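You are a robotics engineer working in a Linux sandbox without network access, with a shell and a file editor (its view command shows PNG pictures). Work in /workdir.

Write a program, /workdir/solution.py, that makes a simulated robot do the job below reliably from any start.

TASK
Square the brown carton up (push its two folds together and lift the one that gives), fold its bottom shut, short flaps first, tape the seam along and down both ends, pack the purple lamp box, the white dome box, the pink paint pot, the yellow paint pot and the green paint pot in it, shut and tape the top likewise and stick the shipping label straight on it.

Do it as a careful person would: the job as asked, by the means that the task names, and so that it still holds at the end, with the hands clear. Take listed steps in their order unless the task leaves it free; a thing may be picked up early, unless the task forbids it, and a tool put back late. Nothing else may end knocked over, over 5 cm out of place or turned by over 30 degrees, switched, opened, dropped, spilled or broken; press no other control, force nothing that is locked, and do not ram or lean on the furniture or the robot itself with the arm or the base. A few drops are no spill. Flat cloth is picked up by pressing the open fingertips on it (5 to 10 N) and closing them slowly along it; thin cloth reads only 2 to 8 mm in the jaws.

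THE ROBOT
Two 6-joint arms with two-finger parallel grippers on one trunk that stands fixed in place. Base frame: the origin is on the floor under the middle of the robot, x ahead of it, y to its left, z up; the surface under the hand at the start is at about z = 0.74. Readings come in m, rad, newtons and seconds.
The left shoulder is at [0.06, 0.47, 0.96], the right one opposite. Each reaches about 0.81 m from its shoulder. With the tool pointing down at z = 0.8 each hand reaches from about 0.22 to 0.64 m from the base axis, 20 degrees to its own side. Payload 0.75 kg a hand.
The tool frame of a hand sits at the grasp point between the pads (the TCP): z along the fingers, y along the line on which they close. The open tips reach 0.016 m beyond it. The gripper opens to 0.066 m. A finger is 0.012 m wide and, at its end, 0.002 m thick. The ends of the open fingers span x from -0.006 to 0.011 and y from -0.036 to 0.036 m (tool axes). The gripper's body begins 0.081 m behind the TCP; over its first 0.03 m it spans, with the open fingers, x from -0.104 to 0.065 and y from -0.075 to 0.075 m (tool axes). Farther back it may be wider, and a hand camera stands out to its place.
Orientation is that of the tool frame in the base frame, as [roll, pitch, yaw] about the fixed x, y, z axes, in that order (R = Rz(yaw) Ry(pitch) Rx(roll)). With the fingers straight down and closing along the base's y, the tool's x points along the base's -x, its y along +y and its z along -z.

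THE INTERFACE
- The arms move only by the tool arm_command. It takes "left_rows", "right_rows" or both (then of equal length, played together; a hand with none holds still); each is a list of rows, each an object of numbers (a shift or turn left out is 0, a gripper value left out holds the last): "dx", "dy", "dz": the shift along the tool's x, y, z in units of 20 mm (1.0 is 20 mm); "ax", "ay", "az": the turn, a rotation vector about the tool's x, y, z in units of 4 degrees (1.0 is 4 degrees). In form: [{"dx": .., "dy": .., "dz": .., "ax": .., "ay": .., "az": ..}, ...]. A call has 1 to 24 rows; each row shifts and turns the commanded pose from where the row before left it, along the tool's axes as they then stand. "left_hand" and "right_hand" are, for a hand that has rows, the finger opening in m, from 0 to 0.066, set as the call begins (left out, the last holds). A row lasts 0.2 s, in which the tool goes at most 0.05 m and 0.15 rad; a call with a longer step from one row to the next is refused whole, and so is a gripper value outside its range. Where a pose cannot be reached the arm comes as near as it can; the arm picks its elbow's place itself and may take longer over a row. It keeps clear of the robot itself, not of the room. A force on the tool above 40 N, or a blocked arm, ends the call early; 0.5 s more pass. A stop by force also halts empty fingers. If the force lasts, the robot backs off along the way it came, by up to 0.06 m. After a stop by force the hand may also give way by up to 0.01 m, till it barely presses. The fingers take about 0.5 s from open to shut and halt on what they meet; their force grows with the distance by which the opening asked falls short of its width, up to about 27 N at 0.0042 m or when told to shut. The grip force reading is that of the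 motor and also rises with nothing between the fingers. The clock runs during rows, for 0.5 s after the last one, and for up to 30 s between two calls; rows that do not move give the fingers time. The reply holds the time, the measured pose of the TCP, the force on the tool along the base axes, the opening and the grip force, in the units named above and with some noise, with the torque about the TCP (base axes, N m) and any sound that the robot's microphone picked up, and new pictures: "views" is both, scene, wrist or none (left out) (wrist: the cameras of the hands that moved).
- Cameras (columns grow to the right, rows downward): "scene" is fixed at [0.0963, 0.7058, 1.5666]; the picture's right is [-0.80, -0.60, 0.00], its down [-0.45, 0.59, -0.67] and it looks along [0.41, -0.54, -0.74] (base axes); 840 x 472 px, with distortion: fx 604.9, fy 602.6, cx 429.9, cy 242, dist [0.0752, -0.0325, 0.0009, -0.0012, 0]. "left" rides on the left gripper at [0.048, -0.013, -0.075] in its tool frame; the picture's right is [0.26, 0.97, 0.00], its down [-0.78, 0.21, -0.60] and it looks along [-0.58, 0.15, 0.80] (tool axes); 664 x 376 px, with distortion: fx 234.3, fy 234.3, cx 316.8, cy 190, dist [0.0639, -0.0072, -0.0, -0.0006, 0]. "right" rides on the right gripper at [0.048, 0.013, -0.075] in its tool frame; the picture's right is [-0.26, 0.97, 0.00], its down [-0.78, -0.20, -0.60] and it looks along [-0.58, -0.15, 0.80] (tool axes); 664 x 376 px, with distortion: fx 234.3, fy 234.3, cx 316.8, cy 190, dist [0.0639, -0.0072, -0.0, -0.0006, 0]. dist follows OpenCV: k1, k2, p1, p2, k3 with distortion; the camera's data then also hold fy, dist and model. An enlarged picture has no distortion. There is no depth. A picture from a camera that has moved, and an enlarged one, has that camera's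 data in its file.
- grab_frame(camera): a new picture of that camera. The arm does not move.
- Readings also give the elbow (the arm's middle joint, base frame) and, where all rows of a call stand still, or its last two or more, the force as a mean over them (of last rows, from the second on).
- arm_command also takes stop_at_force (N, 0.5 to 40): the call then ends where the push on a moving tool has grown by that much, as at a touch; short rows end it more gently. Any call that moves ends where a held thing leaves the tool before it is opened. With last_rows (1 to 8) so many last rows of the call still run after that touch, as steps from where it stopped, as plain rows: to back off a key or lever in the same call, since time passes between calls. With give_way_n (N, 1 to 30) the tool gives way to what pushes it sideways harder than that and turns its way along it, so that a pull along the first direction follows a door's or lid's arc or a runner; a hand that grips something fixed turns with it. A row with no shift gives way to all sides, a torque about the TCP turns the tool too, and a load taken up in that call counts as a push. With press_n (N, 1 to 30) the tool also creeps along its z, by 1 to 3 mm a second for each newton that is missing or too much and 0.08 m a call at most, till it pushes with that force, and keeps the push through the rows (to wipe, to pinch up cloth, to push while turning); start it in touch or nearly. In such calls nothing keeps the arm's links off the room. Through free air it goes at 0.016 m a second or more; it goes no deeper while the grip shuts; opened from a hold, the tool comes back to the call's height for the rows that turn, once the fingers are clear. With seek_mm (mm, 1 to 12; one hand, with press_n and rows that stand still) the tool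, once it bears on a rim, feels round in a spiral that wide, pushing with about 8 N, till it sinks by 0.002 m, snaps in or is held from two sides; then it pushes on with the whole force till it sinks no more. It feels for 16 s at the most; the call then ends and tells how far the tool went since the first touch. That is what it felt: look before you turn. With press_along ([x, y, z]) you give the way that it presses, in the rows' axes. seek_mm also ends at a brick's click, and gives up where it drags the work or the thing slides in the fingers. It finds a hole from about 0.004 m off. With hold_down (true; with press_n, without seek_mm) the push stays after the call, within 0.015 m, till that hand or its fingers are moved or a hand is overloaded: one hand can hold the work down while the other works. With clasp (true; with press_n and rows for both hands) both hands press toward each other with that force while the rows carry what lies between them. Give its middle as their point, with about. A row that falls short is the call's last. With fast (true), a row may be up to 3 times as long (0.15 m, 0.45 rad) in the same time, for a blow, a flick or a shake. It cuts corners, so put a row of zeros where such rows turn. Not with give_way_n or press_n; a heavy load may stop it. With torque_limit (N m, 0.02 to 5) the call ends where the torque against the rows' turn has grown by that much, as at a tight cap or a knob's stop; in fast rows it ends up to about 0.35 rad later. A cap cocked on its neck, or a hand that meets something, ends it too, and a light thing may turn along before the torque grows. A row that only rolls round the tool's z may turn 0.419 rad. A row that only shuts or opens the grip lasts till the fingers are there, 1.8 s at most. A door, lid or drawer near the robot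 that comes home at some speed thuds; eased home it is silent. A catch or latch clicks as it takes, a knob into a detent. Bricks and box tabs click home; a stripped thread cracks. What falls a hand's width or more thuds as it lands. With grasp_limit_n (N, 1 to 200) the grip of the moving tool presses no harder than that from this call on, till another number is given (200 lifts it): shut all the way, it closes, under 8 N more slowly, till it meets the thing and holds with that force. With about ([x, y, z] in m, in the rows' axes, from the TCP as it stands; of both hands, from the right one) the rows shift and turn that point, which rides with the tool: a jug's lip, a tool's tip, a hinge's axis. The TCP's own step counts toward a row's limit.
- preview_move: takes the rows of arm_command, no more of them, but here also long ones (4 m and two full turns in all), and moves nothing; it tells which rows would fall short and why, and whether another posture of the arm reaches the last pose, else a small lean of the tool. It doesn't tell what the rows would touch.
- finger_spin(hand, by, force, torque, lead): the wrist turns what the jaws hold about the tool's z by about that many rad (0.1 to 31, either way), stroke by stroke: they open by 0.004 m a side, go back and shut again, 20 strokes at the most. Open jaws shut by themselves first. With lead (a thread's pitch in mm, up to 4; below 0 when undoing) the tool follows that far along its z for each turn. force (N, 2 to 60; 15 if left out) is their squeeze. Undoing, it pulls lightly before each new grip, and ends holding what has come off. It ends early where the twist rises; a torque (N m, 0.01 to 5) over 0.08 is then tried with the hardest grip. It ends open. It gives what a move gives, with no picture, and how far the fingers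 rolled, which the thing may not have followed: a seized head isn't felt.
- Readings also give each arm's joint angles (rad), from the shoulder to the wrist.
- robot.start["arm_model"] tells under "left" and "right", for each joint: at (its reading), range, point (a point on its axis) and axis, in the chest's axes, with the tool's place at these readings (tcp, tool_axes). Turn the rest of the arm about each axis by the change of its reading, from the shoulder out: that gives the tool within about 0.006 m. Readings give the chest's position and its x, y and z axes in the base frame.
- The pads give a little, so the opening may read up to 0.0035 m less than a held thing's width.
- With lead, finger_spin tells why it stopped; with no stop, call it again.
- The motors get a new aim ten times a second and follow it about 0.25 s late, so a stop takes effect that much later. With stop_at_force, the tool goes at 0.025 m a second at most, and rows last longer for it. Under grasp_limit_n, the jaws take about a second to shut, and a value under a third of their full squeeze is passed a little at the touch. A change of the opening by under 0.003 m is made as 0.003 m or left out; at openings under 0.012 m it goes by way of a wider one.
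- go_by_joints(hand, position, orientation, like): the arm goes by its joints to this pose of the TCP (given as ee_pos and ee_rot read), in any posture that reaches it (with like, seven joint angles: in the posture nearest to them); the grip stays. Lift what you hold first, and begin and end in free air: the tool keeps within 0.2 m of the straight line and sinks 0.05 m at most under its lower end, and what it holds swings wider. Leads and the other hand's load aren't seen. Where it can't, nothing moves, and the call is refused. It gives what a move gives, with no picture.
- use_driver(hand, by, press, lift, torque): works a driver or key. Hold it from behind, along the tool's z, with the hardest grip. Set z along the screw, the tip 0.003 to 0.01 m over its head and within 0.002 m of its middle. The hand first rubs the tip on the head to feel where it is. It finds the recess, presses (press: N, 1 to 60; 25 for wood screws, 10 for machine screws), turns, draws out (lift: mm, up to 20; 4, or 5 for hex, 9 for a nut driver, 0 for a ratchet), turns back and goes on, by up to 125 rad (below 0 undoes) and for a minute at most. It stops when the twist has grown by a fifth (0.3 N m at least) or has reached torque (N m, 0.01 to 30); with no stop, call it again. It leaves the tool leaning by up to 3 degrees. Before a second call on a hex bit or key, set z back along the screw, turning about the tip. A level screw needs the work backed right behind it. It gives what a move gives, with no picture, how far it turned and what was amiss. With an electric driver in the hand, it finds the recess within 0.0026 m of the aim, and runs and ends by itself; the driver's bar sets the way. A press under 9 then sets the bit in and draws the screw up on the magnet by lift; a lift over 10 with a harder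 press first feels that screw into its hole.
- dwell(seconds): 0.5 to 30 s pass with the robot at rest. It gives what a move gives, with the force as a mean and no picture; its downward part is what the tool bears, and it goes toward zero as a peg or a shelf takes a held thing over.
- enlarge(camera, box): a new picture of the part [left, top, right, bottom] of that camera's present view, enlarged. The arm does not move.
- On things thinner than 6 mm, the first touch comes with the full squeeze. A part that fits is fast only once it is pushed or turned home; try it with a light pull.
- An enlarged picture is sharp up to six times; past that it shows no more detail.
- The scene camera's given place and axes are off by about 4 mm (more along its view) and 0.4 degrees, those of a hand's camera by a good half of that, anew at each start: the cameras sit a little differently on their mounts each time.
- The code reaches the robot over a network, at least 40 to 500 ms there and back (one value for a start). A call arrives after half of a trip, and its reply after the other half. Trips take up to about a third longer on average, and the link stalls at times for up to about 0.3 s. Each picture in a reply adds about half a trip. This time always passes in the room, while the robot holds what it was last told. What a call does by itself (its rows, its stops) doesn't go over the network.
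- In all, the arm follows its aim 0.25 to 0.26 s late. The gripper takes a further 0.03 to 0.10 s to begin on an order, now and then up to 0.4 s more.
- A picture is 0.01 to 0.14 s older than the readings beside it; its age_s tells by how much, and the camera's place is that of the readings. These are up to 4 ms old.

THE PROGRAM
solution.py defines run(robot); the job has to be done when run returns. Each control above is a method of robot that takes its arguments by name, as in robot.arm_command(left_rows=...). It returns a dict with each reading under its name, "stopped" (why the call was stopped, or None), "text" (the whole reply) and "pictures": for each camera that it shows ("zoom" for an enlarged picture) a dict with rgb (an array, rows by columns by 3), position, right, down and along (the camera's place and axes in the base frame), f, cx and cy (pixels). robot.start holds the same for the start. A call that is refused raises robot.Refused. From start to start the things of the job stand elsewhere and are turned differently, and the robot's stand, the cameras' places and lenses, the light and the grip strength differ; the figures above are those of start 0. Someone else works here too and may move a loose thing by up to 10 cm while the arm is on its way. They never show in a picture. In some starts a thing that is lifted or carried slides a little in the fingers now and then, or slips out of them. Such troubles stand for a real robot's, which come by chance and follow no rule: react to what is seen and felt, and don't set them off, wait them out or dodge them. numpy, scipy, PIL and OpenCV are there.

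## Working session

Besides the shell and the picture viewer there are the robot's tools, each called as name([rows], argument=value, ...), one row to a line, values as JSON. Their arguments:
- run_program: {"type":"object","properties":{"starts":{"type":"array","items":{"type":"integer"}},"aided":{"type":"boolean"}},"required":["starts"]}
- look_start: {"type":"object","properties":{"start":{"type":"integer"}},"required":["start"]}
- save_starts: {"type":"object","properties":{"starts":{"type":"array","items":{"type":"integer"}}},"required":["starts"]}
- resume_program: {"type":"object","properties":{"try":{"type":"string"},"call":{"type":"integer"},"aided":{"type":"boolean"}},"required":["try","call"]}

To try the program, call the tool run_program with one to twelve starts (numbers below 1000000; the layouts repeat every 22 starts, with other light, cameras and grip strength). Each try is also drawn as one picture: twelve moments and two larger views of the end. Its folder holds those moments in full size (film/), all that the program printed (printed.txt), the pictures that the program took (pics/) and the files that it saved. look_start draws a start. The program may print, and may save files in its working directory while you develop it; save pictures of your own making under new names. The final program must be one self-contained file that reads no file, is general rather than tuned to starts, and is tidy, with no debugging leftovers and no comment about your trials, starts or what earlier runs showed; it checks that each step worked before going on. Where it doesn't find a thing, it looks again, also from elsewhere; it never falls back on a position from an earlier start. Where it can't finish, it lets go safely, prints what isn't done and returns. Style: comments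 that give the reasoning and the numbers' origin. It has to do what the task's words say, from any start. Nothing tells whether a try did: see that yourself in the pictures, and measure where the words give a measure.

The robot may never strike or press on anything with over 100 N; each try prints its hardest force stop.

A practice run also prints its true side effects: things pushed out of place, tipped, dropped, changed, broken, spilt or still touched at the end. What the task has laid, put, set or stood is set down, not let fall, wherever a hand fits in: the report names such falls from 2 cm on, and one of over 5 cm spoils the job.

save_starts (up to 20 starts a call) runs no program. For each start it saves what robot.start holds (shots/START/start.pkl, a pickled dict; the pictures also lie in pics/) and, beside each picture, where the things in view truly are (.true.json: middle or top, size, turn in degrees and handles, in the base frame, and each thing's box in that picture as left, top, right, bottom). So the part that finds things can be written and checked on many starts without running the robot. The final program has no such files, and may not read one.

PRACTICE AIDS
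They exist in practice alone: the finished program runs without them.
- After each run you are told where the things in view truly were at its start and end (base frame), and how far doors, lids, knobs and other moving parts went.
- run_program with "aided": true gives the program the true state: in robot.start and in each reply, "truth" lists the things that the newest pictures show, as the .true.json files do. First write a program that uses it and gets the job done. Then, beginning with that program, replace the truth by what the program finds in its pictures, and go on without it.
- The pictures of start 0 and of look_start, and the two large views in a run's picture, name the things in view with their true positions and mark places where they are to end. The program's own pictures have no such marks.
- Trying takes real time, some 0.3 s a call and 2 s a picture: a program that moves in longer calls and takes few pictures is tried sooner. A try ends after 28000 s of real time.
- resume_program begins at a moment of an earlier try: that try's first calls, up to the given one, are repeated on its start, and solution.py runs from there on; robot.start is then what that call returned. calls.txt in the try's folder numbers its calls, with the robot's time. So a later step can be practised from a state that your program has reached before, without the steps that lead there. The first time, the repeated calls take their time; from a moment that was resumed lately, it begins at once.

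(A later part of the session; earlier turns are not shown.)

```bash
cd /workdir; cat src/f_see.py
```

```text
# ---------------------------------------------------------- finding things
# A thing is known by the colour and the outline of its top. Sizes (mm) are measured on pictures.

SIZES = {"lamp": (105, 36, 32), "dome": (52, 52, 40), "pink": (46, 46, 40), "yellow": (46, 46, 40),
         "green": (46, 46, 40), "label": (76, 114, 0)}
POTS = ("pink", "yellow", "green")
ITEMS = ("lamp", "dome", *POTS)
HEIGHTS = {"gun": 0.029, "label": 0.075, **{name: SIZES[name][2] / 2000 for name in ITEMS}}
SYMMETRY = {"lamp": 180, "dome": 90, "pink": 5, "yellow": 5, "green": 5, "label": 180, "gun": 360}
# Hue (degrees), how far it may be off, and the least saturation. The other things are white.
COLOURS = {"pink": (-23, 14, 0.3), "yellow": (48, 9, 0.42), "green": (136, 25, 0.24), "lamp": (270, 22, 0.16), "gun": (2, 9, 0.25)}


def rectangle(x, y, top, drop):
    """An outline as rows of point, outward direction and the depth of the side below it."""
    rows = []
    for out in (X, Y, -X, -Y):
        along = np.cross(Z, out)
        half = vec(np.ptp(x), np.ptp(y), 0) / 2000
        length = abs(along @ half) - 0.004
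        for t in np.linspace(-length, length, int(length / 0.004) + 3):
            rows.append(np.r_[vec(np.mean(x), np.mean(y), top) / 1000 + out * half + along * t, out, drop / 1000])
    return np.array(rows)


def circle(x, y, top, radius, angles=np.arange(0, 360, 15)):
    out = turn(Z, angles) @ X
    return np.c_[(vec(x, y, top) + out * radius) / 1000, out, np.zeros(len(out))]


OUTLINES = {name: rectangle((-a / 2, a / 2), (-b / 2, b / 2), c / 2, c) for name, (a, b, c) in SIZES.items()}
OUTLINES.update({pot: circle(0, 0, 20, 16.5) for pot in POTS})
OUTLINES["gun"] = np.r_[rectangle((-153, -23.5), (-28.5, -6), 16, 42), circle(35, 9.3, 26, 35.5)]
ANCHORS = {"gun": vec(-0.088, -0.017, 0)}        # the gun's coloured patch is its handle


def likeness(view, name):
    """A picture that steps up by about 1 from the surroundings to a thing's colour."""
    rgb = cv2.GaussianBlur(view.rgb.astype(np.float32) / 255, (0, 0), 0.7)
    if name not in COLOURS:
        return np.log(np.maximum(rgb.min(2), 0.2)) / 0.4
    hue, spread, least = COLOURS[name]
    h, s, v = cv2.split(cv2.cvtColor(rgb, cv2.COLOR_RGB2HSV))
    near = (spread - np.abs((h - hue + 180) % 360 - 180)) / 4
    return 1.5 * np.clip(np.min([near + 0.5, (s - least) / 0.16 + 0.5, (v - 0.18) / 0.1], axis=0), 0, 1)


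def patches(view, name, image, height):
    """The middles of the patches in a picture that could be this thing, with its middle at that height."""
    top, found = height + OUTLINES[name][0, 2], []
    area = 0.003 if name == "gun" else np.prod(np.ptp(OUTLINES[name][:, :2], axis=0))
    for level in [0.7] if name in COLOURS else np.log([0.8, 0.62, 0.48]) / 0.4:
        mask = cv2.morphologyEx((image > level).astype(np.uint8), cv2.MORPH_OPEN, np.ones((2, 2)))
        for contour in cv2.findContours(mask, cv2.RETR_EXTERNAL, cv2.CHAIN_APPROX_SIMPLE)[0]:
            hull = cv2.convexHull(contour)[:, 0]
            if len(hull) > 3 and (view.rays(hull)[:, 2] < -0.1).all():
                (x, y), sides, _ = cv2.minAreaRect(view.at_height(hull, top)[:, :2].astype(np.float32))
                if (0.3 < np.prod(sides) / area < (8 if name in POTS else 4) and 0.19 < x < 0.8 and abs(y) < 0.8
                        and all(np.hypot(x - p[0], y - p[1]) > 0.01 for p in found)):
                    found.append(vec(x, y, height))
    return found


def contrast(view, images, outline, poses, width):
    """For each pose, how much of the outline has a likeness just within it and not just without."""
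    points, out = poses[:, None](outline[:, :3]), apply(poses.R[:, None], outline[:, 3:6])
    # A side that faces the camera may have the colour too, so there the thing ends at the side's foot.
    faced = ((view.pose.p - points) * out).sum(-1) > 0
    inner, outer = (view.project(p.reshape(-1, 3)) for p in (
        points - out * width, points + out * width - Z * (faced * outline[:, 6])[..., None]))
    steps = np.max([view.sample(image, inner) - view.sample(image, outer) for image in images], axis=0).reshape(faced.shape)
    # A fifth of the outline may be off the picture at no loss.
    return np.nansum(np.tanh(steps), axis=1) / np.maximum(np.isfinite(steps).sum(1), 0.8 * len(outline))


def fit_thing(view, images, name, middle):
    """The pose near this middle at which the thing's outline fits best, and how well (0 to 1)."""
    outline, anchor = OUTLINES[name], ANCHORS.get(name, np.zeros(3))
    pixel = np.linalg.norm(middle - view.pose.p) / view.focal[0]
    yaw, yaws = 0.0, np.arange(0, SYMMETRY[name], 6.0) if name not in POTS else np.zeros(1)
    for step in (0.005, 0.002, 0.001, 0.0005):
        dx, dy, turns = grid(np.arange(-3, 4) * step, np.arange(-3, 4) * step, yaw + yaws)
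        poses = Pose(middle + np.c_[dx, dy, 0 * dx], turn(Z, turns))
        best = contrast(view, images, outline, poses * Pose(-anchor), max(step, pixel)).argmax()
        middle, yaw, yaws = poses.p[best], turns[best], np.arange(-3, 4) * step * 300 * (len(yaws) > 1)
    if name == "label":
        yaw = yaw % 180 - 180         # its free end, along its -y, is the one toward the robot
    pose = Pose(middle, turn(Z, yaw)) * Pose(-anchor)
    return contrast(view, images, outline, pose[None], max(0.002, 1.5 * pixel))[0], pose


def find_thing(name, views, last=None, may_lie=False):
    """The thing's pose from the view that shows it best, or None. It is likelier to be near its last pose."""
    best, height = (0.5, None), last.p[2] if last and not tipped(last) else TABLE + HEIGHTS[name]
    for view in views:
        image = likeness(view, name)
        fits = [fit_thing(view, [image], name, middle) for middle in patches(view, name, image, height)]
        if last:
            fits.append(fit_thing(view, [image], name, last(ANCHORS.get(name, np.zeros(3)))))
        if last and name in COLOURS and max(fit for fit, _ in fits) < 0.75:
            # Glare bleaches a glossy top, so where the thing was, white may stand in for its colour.
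            fit, pose = fit_thing(view, [image, likeness(view, "white")], name, last(ANCHORS.get(name, np.zeros(3))))
            fits.append((fit - 0.15, pose))
        for fit, pose in fits:
            best = max(best, (fit - (last.gap(pose)[0] if last else 0), pose), key=lambda found: found[0])
    # From near by, the top of a pot that stands fits by 0.9.
    lying = may_lie and name in POTS and best[0] < 0.7 and find_tipped_pot(name, views, last)
    if lying:
        return lying
    if last and best[1]:
        alike = best[1] * Pose(R=turn(Z, np.arange(0, 360, SYMMETRY[name])))
        return alike[np.argmax(alike.R[:, :, 0] @ last.R[:, 0])]
    return best[1]


def pot_surface():
    """Points 4 mm apart all over a pot, the outward direction at each, and which may be coloured and which black."""
    rows = [circle(0, 0, z, 22.5, np.arange(0, 360, 10)) for z in range(-18, 19, 4)]
    for end, radius in zip(*grid([-1, 1], range(2, 23, 4))):
        rows.append(circle(0, 0, 20 * end, radius, np.linspace(0, 360, int(1.6 * radius), endpoint=False)))
        rows[-1][:, 3:6] = Z * end
    points, out = np.concatenate(rows)[:, :3], np.concatenate(rows)[:, 3:6]
    # The lid is black but for a disc on its top, and so is a label on part of the side.
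    coloured = (points[:, 2] < 0.009) | (np.hypot(*points.T[:2]) < 0.0165)
    return points, out, coloured, ~coloured | (out[:, 2] == 0)


def tipped(pose):
    return pose.R[2, 2] < 0.7


def find_tipped_pot(name, views, last):
    """The pose of a pot that lies on its side not far from its last place, or None if it does not."""
    points, out, coloured, black = pot_surface()
    images = [likeness(view, name) for view in views]
    spots = [(spot, view, image) for view, image in zip(views, images) for spot in patches(view, name, image, TABLE + 0.005)]
    if not spots:
        return None
    spot, view, image = min(spots, key=lambda found: np.linalg.norm(found[0] - last.p) + 0.02 * (not found[1].inside(
        found[1].project(found[0]), 40).all()))
    shade = view.rgb.max(2).astype(np.float32)
    dark = np.clip(3 - 5 * shade / np.nanmedian(view.sample(shade, view.project(spot + circle(0, 0, 0, 55)[:, :3]))), -1, 1)

    def fit(height, R, yaws):
        """How much of its visible surface has the right colour at best, as a share of its outline's 1900 square mm."""
        middle, yaw = vec(*spot[:2], TABLE + height), 0.0
        for step in (0.01, 0.004, 0.001):
            dx, dy, turns = grid(np.arange(-3, 4) * step, np.arange(-3, 4) * step, yaw + yaws)
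            poses = Pose(middle + np.c_[dx, dy, 0 * dx], turn(Z, turns) @ R)
            uv = view.project(poses[:, None](points).reshape(-1, 3)).reshape(len(dx), -1, 2)
            right = np.maximum(np.where(coloured, np.minimum(view.sample(image, uv) / 0.6 - 1, 1), -1),
                               np.where(black, view.sample(dark, uv) * np.where(coloured, 0.5, 0.8), -1))
            fits = np.nansum(right * np.maximum(apply(poses.R[:, None], out) @ unit(view.pose.p - middle), 0), 1) * 16 / 1900
            best = fits.argmax()
            middle, yaw, yaws = poses.p[best], turns[best], np.arange(-3, 4) * step * 500 * (len(yaws) > 1)
        return fits[best], poses[best]
    (standing, _), (lying, pose) = fit(0.02, np.eye(3), np.zeros(1)), fit(0.023, turn(Y, 90), np.arange(0, 360, 20))
    log("tipped?", name, round(standing, 2), round(lying, 2), pose.p)
    return pose if lying > max(0.5, standing + 0.1) else None


def find_notice(views):
    """The foot of the instruction sheet at the back of the table: white, 420 mm wide, leaning back by 15 degrees."""
    foot = np.array([(0, y, 0, -1, 0, 0, 0) for y in np.linspace(-0.205, 0.205, 30)])
    sides = np.array([(0.26 * up, k * 0.21, 0.97 * up, 0, k, 0, 0) for k in (-1, 1) for up in np.linspace(0.01, 0.12, 8)])
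    x, y, yaw = grid(np.arange(0.55, 0.95, 0.005), np.arange(-0.2, 0.21, 0.04), np.arange(-20, 21, 2))
    poses, images = Pose(np.c_[x, y, 0 * x + TABLE], turn(Z, yaw)), [[likeness(view, "white")] for view in views]
    fits = np.max([contrast(view, image, foot, poses, 0.005) for view, image in zip(views, images)], axis=0)
    if fits.max() < 0.5:
        return None
    # The foot gives the line that it stands on, and the sides its place along that line.
    poses = poses[fits.argmax()] * Pose(np.outer(np.arange(-0.2, 0.2, 0.004), Y))
    return poses[np.argmax(sum(contrast(view, image, np.r_[foot, sides, sides], poses, 0.008) for view, image in zip(views, images)))]


# ------------------------------------------------------- finding the carton

class Silhouette:
    """A view's card-coloured pixels, redrawn as a small picture without distortion round a point."""
    SIZE, FIELD = 256, 0.3            # pixels, and metres to either side of that point

    def __init__(self, view, middle, backdrop, covers, things):
        """backdrop is a view of the same camera with the carton painted out.

        covers are boxes that may hide card, and things are boxes that may also look like it."""
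        self.eye = Pose(view.pose.p, axes_zy(middle - view.pose.p, -Z))
        self.focal = self.SIZE / 2 * np.linalg.norm(middle - view.pose.p) / self.FIELD
        self.card, lit = self.redraw(view)
        front = [slab for slab in covers + things if np.linalg.norm(slab.pose.p - self.eye.p) < np.linalg.norm(middle - self.eye.p) + 0.15]
        hidden, alike = (cv2.dilate(mask, np.ones((5, 5))) for mask in (
            self.draw(front), np.maximum(self.draw(things), np.minimum(2 * self.redraw(backdrop)[0], 1))))
        # Brown proves nothing in front of wood or tape; its lack proves nothing in deep shade or behind something.
        self.known = self.card * (1 - alike) + (1 - self.card) * cv2.erode(lit, np.ones((3, 3))) * (1 - hidden)

    def redraw(self, view):
        """How brown and how well lit each pixel is, from 0 to 1."""
        row, column = grid(*[(np.arange(self.SIZE) - self.SIZE / 2) / self.focal] * 2)
        uv = view.project(self.eye(np.c_[column, row, 0 * row + 1])).reshape(self.SIZE, self.SIZE, 2).astype(np.float32)
        layers = np.dstack([(brownness(view.rgb) - 0.2) / 0.3, view.rgb.max(2) / 20 - 1]).clip(0, 1).astype(np.float32)
        return cv2.split(cv2.remap(cv2.GaussianBlur(layers, (0, 0), 0.4 * view.focal[0] / self.focal), uv, None, cv2.INTER_LINEAR))

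    def draw(self, slabs, scale=1.0, fine=3):
        picture = np.zeros((self.SIZE * fine,) * 2, np.uint8)
        for corners in self.eye.inv()(np.array([slab.corners() for slab in slabs]).reshape(-1, 8, 3)):
            if corners[:, 2].min() > 0.02:
                uv = (corners[:, :2] / corners[:, 2:] * self.focal * scale + self.SIZE / 2 + 0.5) * fine - 0.5
                cv2.fillConvexPoly(picture, cv2.convexHull(np.rint(uv * 16).astype(np.int32)), 255, cv2.LINE_8, 4)
        return cv2.resize(picture, (self.SIZE,) * 2, interpolation=cv2.INTER_AREA).astype(np.float32) / 255

    def misfit(self, slabs, scale, blur):
        difference = cv2.GaussianBlur(((self.draw(slabs, scale) - self.card) * self.known).astype(np.float32), (0, 0), blur)
        return difference[::int(blur), ::int(blur)].ravel() * int(blur)

    def disagreement(self, carton):
        """The area where the carton is drawn on no card, or card is left over beside it, as a share of its own."""
        drawn = self.draw(carton.slabs())
        near = cv2.dilate(drawn, np.ones((21, 21))) * self.known
        return ((np.abs(drawn - self.card) > 0.6) * near).sum() / ((drawn * np.maximum(self.known, 0.4)).sum() + 1)


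def fit_carton(carton, silhouette):
    """Slide, turn and shear the carton, and swing its upper flaps, till it covers just the card in the picture."""
    def varied(x):
        pose = carton.pose.turned(Z, x[2], carton.middle.p).shifted((x[0] / 1000, x[1] / 1000, 0))
        return Carton(pose, opened + x[3] * shears, carton.flaps).folded(
            {flap: carton.flaps[flap] + angle for flap, angle in zip(free, x[5:])})

    def misfit(x, blur):
        # The camera's distance may be 2 % off, so the drawing's scale is left free too.
        return silhouette.misfit(varied(x).slabs(), 1 + x[4] / 100, blur)

    # A flap that is shut, or a short one that has not been touched, is known well enough.
    free = [(wall, carton.end_up) for wall in WALLS
            if carton.stands and carton.flaps[wall, carton.end_up] not in ((90,) if wall in LONG_WALLS else (0, 90))]
    shears = carton.opened > FLAT and not carton.shut
    # There is a weak pull toward what is expected; a tube that has been stood up is square within 2 degrees.
    opened, firm = (90, 3) if shears and carton.stands and abs(carton.opened - 90) < 10 else (carton.opened, 0.1)
    x, steps = np.zeros(5 + len(free)), np.r_[2, 2, 0.8, 1, 0.5, [2] * len(free)]
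    stiffness = np.r_[0.001, 0.001, 0.003, firm, 2, [0.02] * len(free)]
    for blur in (12, 12, 8, 8, 5, 0, 3, 3, 1.5, 1.5):
        if not blur:
            # A flap that is far from where it should be gives no slope to follow, so each is tried all round.
            for k, flap in enumerate(free, 5):
                tries = np.r_[x[k], np.arange(-70, 100, 15) - carton.flaps[flap]]
                x[k] = min(tries, key=lambda a: np.sum(misfit(np.r_[x[:k], a, x[k + 1:]], 3) ** 2) + stiffness[k] * a * a)
            continue
        now = misfit(x, blur)
        slopes = np.array([misfit(x + step, blur) - misfit(x - step, blur) for step in np.diag(steps)]) / (2 * steps[:, None])
        held = stiffness + (np.arange(len(x)) > 2) * 100 * (blur > 5)
        x -= np.linalg.solve(slopes @ slopes.T + np.diag(held), slopes @ now + stiffness * x)
    return varied(x)


def seek_carton(carton, silhouette):
    """Guesses for a carton that is not as it was left: tipped a quarter turn, swung, sheared and slid."""
    guesses, score = [], (2 * silhouette.card - 1) * silhouette.known
    for tip, yaw, opened in zip(*grid([0, -90, 90], np.arange(-60, 61, 20), [SQUARE] if carton.shut else [FLAT, 20, 45, 70, 90, 110])):
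        guess = Carton(Pose(R=turn(Z, yaw) @ carton.pose.R @ turn(X, tip)), opened, carton.flaps)
        if not carton.shut and max(guess.pose.R[2, 1], -guess.pose.R[2, 2]) < 0.7:
            continue                  # an open tube looks the same either way up
        lowest = min(slab.corners()[:, 2].min() for slab in guess.slabs())
        guess.pose = guess.pose.shifted((carton.middle.p - guess.middle.p) * [1, 1, 0] + Z * (TABLE - lowest))
        match = cv2.matchTemplate(np.pad(score, 56), silhouette.draw(guess.slabs()), cv2.TM_CCORR)
        row, column = np.array(np.unravel_index(match.argmax(), match.shape)) - 56
        ray = silhouette.eye.R @ vec(column, row, silhouette.focal)
        spot = silhouette.eye.p + ray * (carton.middle.p - silhouette.eye.p)[2] / ray[2]
        guess.pose = guess.pose.shifted(spot - carton.middle.p)
        guesses.append((match.max(), guess))
    return [guess for _, guess in sorted(guesses, key=lambda found: -found[0])[:6]]
```

```bash
cd /workdir; cat src/g_cell.py; cat src/c_carton.py
```

```text
# ------------------------------------------------------------ the work cell

CAMERA = vec(0.048, 0, -0.075)    # where a hand's camera sits, in the tool's frame

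GUN = [block((-153, -22), (-29, -6), (-22, 18)), block((-17, 91), (-28, 46), (-29, 29)),
       block((0, 74), (-45, 63), (-29, 29)), block((-40, 95), (-47, 20), (-29, -25)),
       block((80, 122), (-56, 20), (-29, 27)), block((116, 152), (-66, -27), (-29, 27))]
ROLLER = vec(0.140, -0.054, 0)    # its radius is 12 mm
PARTS = {name: [Slab(Pose(), np.array(size) / 2000)] for name, size in SIZES.items()}
PARTS["gun"] = GUN
PARTS["feeder"] = [block((-60, 60), (-33, 85), (-75, -1))]       # in the frame of its label
PARTS["notice"] = [block((0, 100), (-215, 215), (0, 300), Pose(R=turn(Y, 15)))]
PARTS.update({pot: [Slab(Pose(R=turn(Z, a)), (0.023, 0.0095, 0.02)) for a in (0, 45, 90, 135)] for pot in POTS})


def placed(pose, slabs):
    return [Slab(pose * slab.pose, slab.half, slab.name) for slab in slabs]


def leanings(most=60, step=10, spin=15):
    """Tool axes that lean up to `most` degrees any way from straight down, at any roll."""
    a, b, roll = grid(np.arange(-most, most + 1, step), np.arange(-most, most + 1, step), np.arange(0, 360, spin))
    near = np.hypot(a, b) <= most
    return from_rotvec(np.radians(np.c_[a, b, 0 * a][near])) @ turn(Z, roll[near]) @ DOWN


def tip_at(point, R):
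    return Pose(point - R @ TIP, R)


def touching(point, push, R, opening=0.0):
    """The tool's pose when the foremost corner of its fingertips just touches a face."""
    corner = 0.0055 * np.abs(R[..., 0] @ push) + (opening / 2 + 0.002) * np.abs(R[..., 1] @ push)
    return tip_at(point - corner[..., None] * push, R)


def lookouts(hand):
    """Postures from which a hand's camera sees its side of the table."""
    side = vec(1, -SENSE[hand], 1)
    return [postures(hand, viewing(hand, p * side, target * side, roll))[0]
            for p, target, roll in (((0.36, 0.36, 1.0), (0.5, 0.38, TABLE), 0), ((0.42, 0.3, 1.02), (0.47, 0.5, TABLE), -70))]


# The fingers take the gun's handle as near the roll as they fit, to keep the lever of its weight short.
GUN_PINCH = vec(-0.033, -0.017, -0.007)
GUN_GRIP = tip_at(GUN_PINCH, DOWN @ turn(Z, 180))


class Cell(Rig):
    """The robot with what it knows of the things round it."""

    def __init__(self, robot):
        super().__init__(robot)
        self.blank()

    def blank(self):
        self.things = {}
        self.packed = {}              # the things in and on the carton, in the frame of its deck
        self.carton = None
        self.room = list(ROOM)
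        self.gun_held = GUN_GRIP.inv()
        self.gun_home = None
        self.strip_laid = False       # whether the present taping has got as far as the cut
        self.leeway = 0.0             # how much of the model's margin is given up, once no way is found with it
        self.glimpses = {}            # where the scene camera last showed each thing
        self.overlooked = None        # a thing that a hand's camera missed, though it was where it should be
        self.tries = 0                # how often the present step has failed
        self.fallen = set()           # things that have slipped out of a hand
        self.taken = None             # the pose of the thing last picked up, and the postures above and on it

    def contents(self):
        return [slab for name, pose in self.packed.items() for slab in placed(self.carton.deck * pose, PARTS[name])]

    def obstacles(self, hand, without=(), other_arm=True):
        slabs = self.room + [slab for name, pose in self.things.items() if name not in without for slab in placed(pose, PARTS[name])]
        if "contents" not in without:
            slabs = slabs + self.contents()
        if self.carton and "carton" not in without:
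            slabs = slabs + [slab for slab in self.carton.slabs() if slab.name not in without]
        if other_arm:
            other = self.left if hand == "right" else self.right
            slabs = slabs + self.sweep(other.hand, other.q, max(other.width, 0.02), other.load)
        return slabs

    @staticmethod
    def sweep(hand, q, opening, load=()):
        """The boxes that an arm fills at these postures."""
        shape = Shape.arm(hand, q, opening, load)
        return [Slab(Pose(p, R), half) for ps, Rs in zip(shape.p, shape.R) for p, R, half in zip(ps, Rs, shape.half)]

    def gaps(self, hand, slabs, opening, load=None, tips=0):
        """A function that tells how near an arm comes to these boxes, or to itself, at postures."""
        fixed, load = Shape.of(slabs), self.arms[hand].load if load is None else load

        def least(q):
            shape = Shape.arm(hand, q, opening, load, tips)
            return np.minimum(shape.gaps(fixed, 0.04) + self.leeway, self_gaps(shape))
        return least

    def go(self, hand, q, opening=None, speed=0.2, spin=38, without=()):
        """Take an arm to a posture by a clear way."""
        arm = self.arms[hand]
        arm.trim = np.zeros(6)
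        clear = self.gaps(hand, self.obstacles(hand, without), max(self.opening(hand), opening or 0))

        def gaps(q):
            """The gun has to stay on edge, so tipping it by more than 25 degrees counts as coming close."""
            return np.minimum(clear(q), 0.067 - 0.1 * np.abs(forward(hand, q).R[:, 2, 2])) if arm.carried == "gun" else clear(q)
        for tries_left in (2, 1, 0):
            try:
                return self.travel(hand, route(arm, q, gaps, plain=tries_left == 2), speed=speed, spin=spin, widths={hand: opening})
            except NoWay:
                log("REFUSED", hand, arm.q, q)
                if not tries_left:
                    raise

    def resting(self, hand):
        """A raised posture in which the arm hides least of the table from the scene camera."""
        eye = self.scene.given.p
        table = np.stack(grid(np.arange(0.28, 0.66, 0.06), np.arange(-0.56, 0.57, 0.07), [TABLE]), -1)
        station = np.stack(grid(np.arange(0.24, 0.61, 0.06), np.arange(-0.18, 0.19, 0.06), [0.8, 1.0]), -1)

        def cost(q):
            slabs = self.sweep(hand, q, OPEN)
            hidden = np.any([slab.crossed(eye, np.r_[table, station], 0.01) for slab in slabs], axis=0)
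            return hidden.sum() - 8 * q[0] - 5 * q[1] + 1000 * (min(slab.distance(eye[None])[0] for slab in slabs) < 0.12)
        return min((vec(waist, lean, 1.5 - lean, 0, 1.4, 0) for waist in np.arange(-1.4, 0.3, 0.2) for lean in (-0.3, -0.55, -0.8)), key=cost)

    def park(self, hand, opening=None):
        if np.abs(self.arms[hand].q - self.rests[hand]).max() > 0.2:
            self.go(hand, self.rests[hand], opening)

    def look_from(self, hand, q):
        return self.view(hand, self.move(**{hand: q}, speed=0.2, hold=1, views="wrist")["pictures"][hand])

    def table_views(self):
        return [self.look("scene", block((220, 750), sorted((k * -40, k * 680)), (740, 800)).corners()) for k in (1, -1)]

    def survey(self):
        """Calibrate the arms on the flat carton and find everything on the table."""
        self.rests = {hand: self.resting(hand) for hand in HANDS}
        for hand in HANDS:
            self.jump(hand, self.arms[hand].q - [0, 0.02, 0, 0, 0, 0])
        for _ in range(3):
            self.move(self.rests["left"], self.rests["right"], speed=0.2)
            whole = self.look("scene")
            place = find_flat_carton(whole)
            if place is None:
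                self.rests = {hand: q - [0.3, 0, 0, 0, 0, 0] for hand, q in self.rests.items()}
                continue
            middle = vec(*place[:2], TABLE + 0.01)
            views = [self.look("scene", Slab(Pose(middle), (0.2, 0.27, 0)).corners())]
            sides = [whole] + self.table_views()
            for hand in HANDS:
                views += [self.look_from(hand, q) for q in calibration_postures(self.arms[hand], middle)]
                sides += [self.look_from(hand, q) for q in lookouts(hand)]
                self.move(**{hand: self.rests[hand]}, speed=0.2)
            reads = {hand: arm.q - arm.offset for hand, arm in self.arms.items()}
            calibration = Calibration(self, views, place)
            shares = calibration.fit((45, 30, 18, 10, 5, 3))
            calibration.views = views = views + sides
            calibration.use(calibration.x)
            found = {name: find_thing(name, views[::-1]) for name in OUTLINES}
            for name in (*POTS, "dome", "label"):
                if found[name]:
                    fits = [(view, *fit_thing(view, [likeness(view, name)], name, found[name].p)) for view in views
                            if view.inside(view.project(found[name].p), 10).all()]
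                    top = Z * OUTLINES[name][0, 2]
                    calibration.tie(found[name].p[2] + top[2], [(view, pose.p + top) for view, fit, pose in fits if fit > 0.78])
            log("ties", [len(seen) for _, seen in calibration.sightings], calibration.disagreement().std(), np.round(shares, 2))
            calibration.fit((3, 3))
            log("ties", calibration.disagreement().std(), np.round(calibration.x * calibration.SPREAD, 4))
            self.carton = calibration.use(calibration.x)
            for hand, arm in self.arms.items():
                arm.q = reads[hand] + arm.offset
            self.views = views
            # All views agree on the carton unless it was moved meanwhile.
            if shares.min() > 0.25:
                break
        else:
            raise Trouble("the flat carton was not found")
        self.things = {"notice": notice for notice in [find_notice(sides)] if notice}
        for name in OUTLINES:
            self.things[name] = find_thing(name, sides) or find_thing(name, views) or self.search(name)
        self.things["feeder"] = self.things["label"]
        self.bound_table()
        self.paint_out(whole)

    def paint_out(self, view):
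        """Keep a view of the room without the flat carton, to know what else in it is brown."""
        def area(slab):
            outline = cv2.convexHull(view.project(slab.corners()).astype(np.int32))
            return cv2.fillConvexPoly(np.zeros(view.rgb.shape[:2], np.uint8), outline, 1)[..., None] > 0
        # The carton may hang over the table's edge, and hide the wood there.
        wood = area(block((150, 1000 * self.edge + 40), (-400, 400), (740, 741)))
        hidden = area(block((-220, 220), (0, 10), (-150, 150), self.carton.middle))
        view.rgb = np.where(hidden, np.where(wood, (170, 130, 85), 99), view.rgb).astype(np.uint8)
        self.backdrop = view

    def bound_table(self):
        """The table reaches about as far toward the robot as the things on it; the carton may hang over a little."""
        feet = [slab for name in (*ITEMS, "feeder") for slab in placed(self.things[name], PARTS[name])]
        self.edge = min([slab.corners()[:, 0].min() for slab in feet] + [slab.corners()[:, 0].min() + 0.015 for slab in self.carton.slabs()])

    def see_carton(self):
        """Measure the carton anew, with the angles of its long upper flaps once it stands."""
        view = self.look("scene", Slab(Pose(self.carton.middle.p), (0.26, 0.32, 0.14)).corners())
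        arms = [slab for hand in HANDS for slab in self.sweep(hand, self.joints(hand), self.opening(hand), self.arms[hand].load)]
        things = [slab for name, pose in self.things.items() if name != "notice" for slab in placed(pose, PARTS[name])]
        silhouette = Silhouette(view, self.carton.middle.p, self.backdrop, arms + self.contents(), things)
        fits = [fit_carton(self.carton, silhouette)]
        # A good fit leaves 0.5 to 3 % in dispute.
        if silhouette.disagreement(fits[0]) > 0.035:
            fits += [fit_carton(guess, silhouette) for guess in seek_carton(self.carton, silhouette)]
        carton = min(fits, key=lambda fit: silhouette.disagreement(fit) + 0.02 * (fit is not fits[0]))
        if FLAT != carton.opened < 4.5:
            carton = fit_carton(Carton(carton.pose), silhouette)
        self.saw(view, silhouette, carton)
        if silhouette.disagreement(carton) > 0.09:
            # It may be partly out of the picture, so the next one is taken round where it seems to be.
            self.carton.pose = self.carton.pose.shifted((carton.middle.p - self.carton.middle.p) * [1, 1, 0])
            raise Trouble("the carton is not as it should be")
        self.carton = carton

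    def confirm_carton(self):
        """Make sure, just before touching it, that the carton is still where the hands were sent."""
        expected = self.carton
        self.see_carton()
        distance, angle = expected.middle.gap(self.carton.middle)
        # A difference that comes again and again is one between the views, with and without the arms in them.
        if distance > 0.008 + 0.002 * self.tries or angle > 3 + self.tries:
            raise Trouble("the carton was moved")
        self.carton = expected

    def search(self, name, last=None):
        """Look for a thing from everywhere."""
        for hand in HANDS:
            self.park(hand)
        found = find_thing(name, self.table_views(), last)
        for hand in HANDS[::-1] if last and last.p[1] < 0 else HANDS:
            for q in lookouts(hand):
                if not found:
                    self.go(hand, q)
                    found = find_thing(name, [self.look(hand)], last, may_lie=bool(last))
            self.park(hand)
        if not found:
            raise Trouble(f"the {name} was not found")
        return found

    def see_thing(self, name, hand, in_jaws=False):
        """Measure a thing anew with the camera of the hand that is taking it. Returns its shift."""
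        last = self.things[name]
        seen = find_thing(name, [self.look(hand)], last, may_lie=not in_jaws)
        self.saw_thing(name, seen)
        if not seen and (in_jaws or name == self.overlooked):       # the fingers may hide it
            self.overlooked = None
            return Pose()
        self.things[name] = seen or self.search(name, last)
        distance, angle = last.gap(self.things[name])
        self.overlooked = name if not seen and distance < 0.01 else None
        if not seen or distance > 0.01 or angle > 8:
            raise Trouble(f"the {name} was moved")
        return seen * last.inv()

    def look_round(self):
        """With the hands out of the way, see where the carton and the loose things are by now."""
        for hand in HANDS:
            self.park(hand)
        self.see_carton()
        views = self.table_views()
        for name in OUTLINES:
            if name in self.things and not tipped(self.things[name]):
                last = self.things[name]
                seen = find_thing(name, views, last)
                self.saw_round(name, seen)
                # What this camera has shown before is no news; a hand's camera may have seen better since.
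                if seen and min(pose.gap(seen)[0] for pose in (last, self.glimpses.get(name, last))) > 0.007:
                    self.things[name] = seen
                self.glimpses[name] = seen or last
        self.things["feeder"] = self.things.get("label", self.things["feeder"])

    def settle(self, hand):
        """Take out what the joints still lack of their aim."""
        arm = self.arms[hand]
        for _ in range(3):
            if self.at(hand).gap(arm.aim)[0] < 0.0015:
                break
            arm.trim = np.clip(arm.trim + 0.9 * (arm.q - self.joints(hand)), -0.03, 0.03)
            self.play({hand: [arm.q] * 2})


# ------------------------------------------------------- the carton's shape
# Measured on enlarged pictures of the flat carton. Its frame sits in the middle of the inner face
# of the "front" wall, the long one that lies on the table at first: x runs along that wall to the
# left, y across the tube to the "back" wall, z from the bottom flaps to the top flaps.

LONG, WIDE, BOARD = 0.24, 0.17, 0.004
HALF_LONG_WALL, HALF_SHORT_WALL, FLAP, SLOT = 0.051, 0.047, 0.085, 0.003
DECK, STANDING = HALF_LONG_WALL + BOARD / 2, HALF_LONG_WALL + FLAP     # from the middle to a shut end, an open end
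FLAT = 2.0                        # degrees that the flat carton stands open
SQUARE = 89.0                     # and that the squared one does; the play of its flaps leaves it a little short
WALLS = ("front", "left", "back", "right")
LONG_WALLS, SHORT_WALLS = WALLS[::2], WALLS[1::2]
LYING = np.c_[Y, Z, X]            # the frame's axes as the carton lies at first, turned straight


class Slab:
    """A box: its frame and half sizes."""

    def __init__(self, pose, half, name=""):
        self.pose, self.half, self.name = pose, np.array(half, float), name

    def corners(self):
        return self.pose(np.array([[i, j, k] for i in (-1, 1) for j in (-1, 1) for k in (-1, 1)]) * self.half)

    def crossed(self, eye, points, grow=0.0):
        """Whether the sight lines from the eye to the points pass through the box."""
        o = (eye - self.pose.p) @ self.pose.R
        d = (points - eye) @ self.pose.R
        d = np.where(np.abs(d) < 1e-9, 1e-9, d)
        a, b = (-self.half - grow - o) / d, (self.half + grow - o) / d
        enter, leave = np.minimum(a, b).max(1), np.maximum(a, b).min(1)
        return (enter < leave) & (enter < 1) & (leave > 0)

    def distance(self, points):
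        return np.linalg.norm(np.maximum(np.abs((points - self.pose.p) @ self.pose.R) - self.half, 0), axis=1)


class Carton:
    """The carton's place, how far it stands open, and how far each flap is folded in (degrees)."""

    def __init__(self, pose, opened=FLAT, flaps=None):
        self.pose, self.opened = pose, opened
        self.flaps = {(wall, end): 0.0 for wall in WALLS for end in (-1, 1)}
        self.flaps.update(flaps or {})

    def wall(self, name):
        """A wall's frame (x along it, y inward, z up the tube), half length and half height."""
        a = np.radians(self.opened)
        side = vec(-np.cos(a), np.sin(a), 0)
        start, along, length = {
            "front": (-X * LONG / 2, X, LONG), "left": (X * LONG / 2, side, WIDE),
            "back": (X * LONG / 2 + side * WIDE, -X, LONG), "right": (-X * LONG / 2 + side * WIDE, -side, WIDE)}[name]
        inward = np.cross(Z, along)
        frame = Pose(start + along * length / 2 - inward * BOARD / 2, np.c_[along, inward, Z])
        return self.pose * frame, length / 2, HALF_LONG_WALL if length == LONG else HALF_SHORT_WALL

    def flap(self, name, end):
        """A flap's frame on its crease (z out along the flap, y inward) and half its length."""
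        frame, half, height = self.wall(name)
        tilt = turn(X, -self.flaps[name, end])
        return frame * Pose(Z * end * height, tilt if end > 0 else turn(Y, 180) @ tilt), half - SLOT

    def folded(self, flaps):
        return Carton(self.pose, self.opened, {**self.flaps, **flaps})

    @property
    def middle(self):
        """The carton's axes at the middle of the tube."""
        return self.pose * Pose(turn(Z, -self.opened) @ -X * WIDE / 2)

    @property
    def stands(self):
        return abs(self.pose.R[2, 2]) > 0.7

    @property
    def shut(self):
        """Whether the bottom is taped, which also holds the tube square. Only taped flaps are at just 90 degrees."""
        return self.flaps["front", -1] == 90

    @property
    def end_up(self):
        return 1 if self.pose.R[2, 2] > 0 else -1

    @property
    def deck(self):
        """The middle of the upper end's outside once it is shut: x along the seam, z up."""
        return self.middle * Pose(R=turn(X, 90 - 90 * self.end_up)) * Pose(Z * DECK)

    def slabs(self):
        found = []
        for name in WALLS:
            frame, half, height = self.wall(name)
            found.append(Slab(frame, (half, BOARD / 2, height), (name, 0)))
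            for end in (-1, 1):
                frame, half = self.flap(name, end)
                found.append(Slab(frame * Pose(Z * FLAP / 2), (half, BOARD / 2, FLAP / 2), (name, end)))
        return found


def flat_carton(x, y, yaw):
    """The flat carton with the middle of its outline at x, y."""
    R = rot_z(yaw) @ LYING
    return Carton(Pose(vec(x, y, TABLE + BOARD) + R[:, 0] * WIDE / 2, R))


def upright_carton(x, y, yaw, end_up):
    """The squared carton on its open top flaps (end_up -1), or on its shut bottom (end_up 1)."""
    middle = Pose((x, y, TABLE + (DECK if end_up > 0 else STANDING)), rot_z(yaw) @ turn(X, 90 - 90 * end_up))
    shut = {(wall, -1): 90.0 for wall in WALLS} if end_up > 0 else {}
    return Carton(middle * Pose(turn(Z, -SQUARE) @ X * WIDE / 2), SQUARE, shut)


# ------------------------------------------------------------------ colours

def brownness(rgb):
    """Near 1 on card in any light, near 0 or below on the grey table and the black robot."""
    r, _, b = np.moveaxis(np.asarray(rgb, np.float32), -1, 0)
    # Card reads about (170, 130, 85): half its red is missing in blue, and green lies midway.
    return (r - b) / (r + 20) / 0.42


def card_mask(rgb):
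    r, g, b = np.moveaxis(np.asarray(rgb, np.float32), -1, 0)
    share = (g - b) / np.maximum(r - b, 1)
    return (brownness(rgb) > 0.5) & (share > 0.3) & (share < 0.8) & (r > 45)
```

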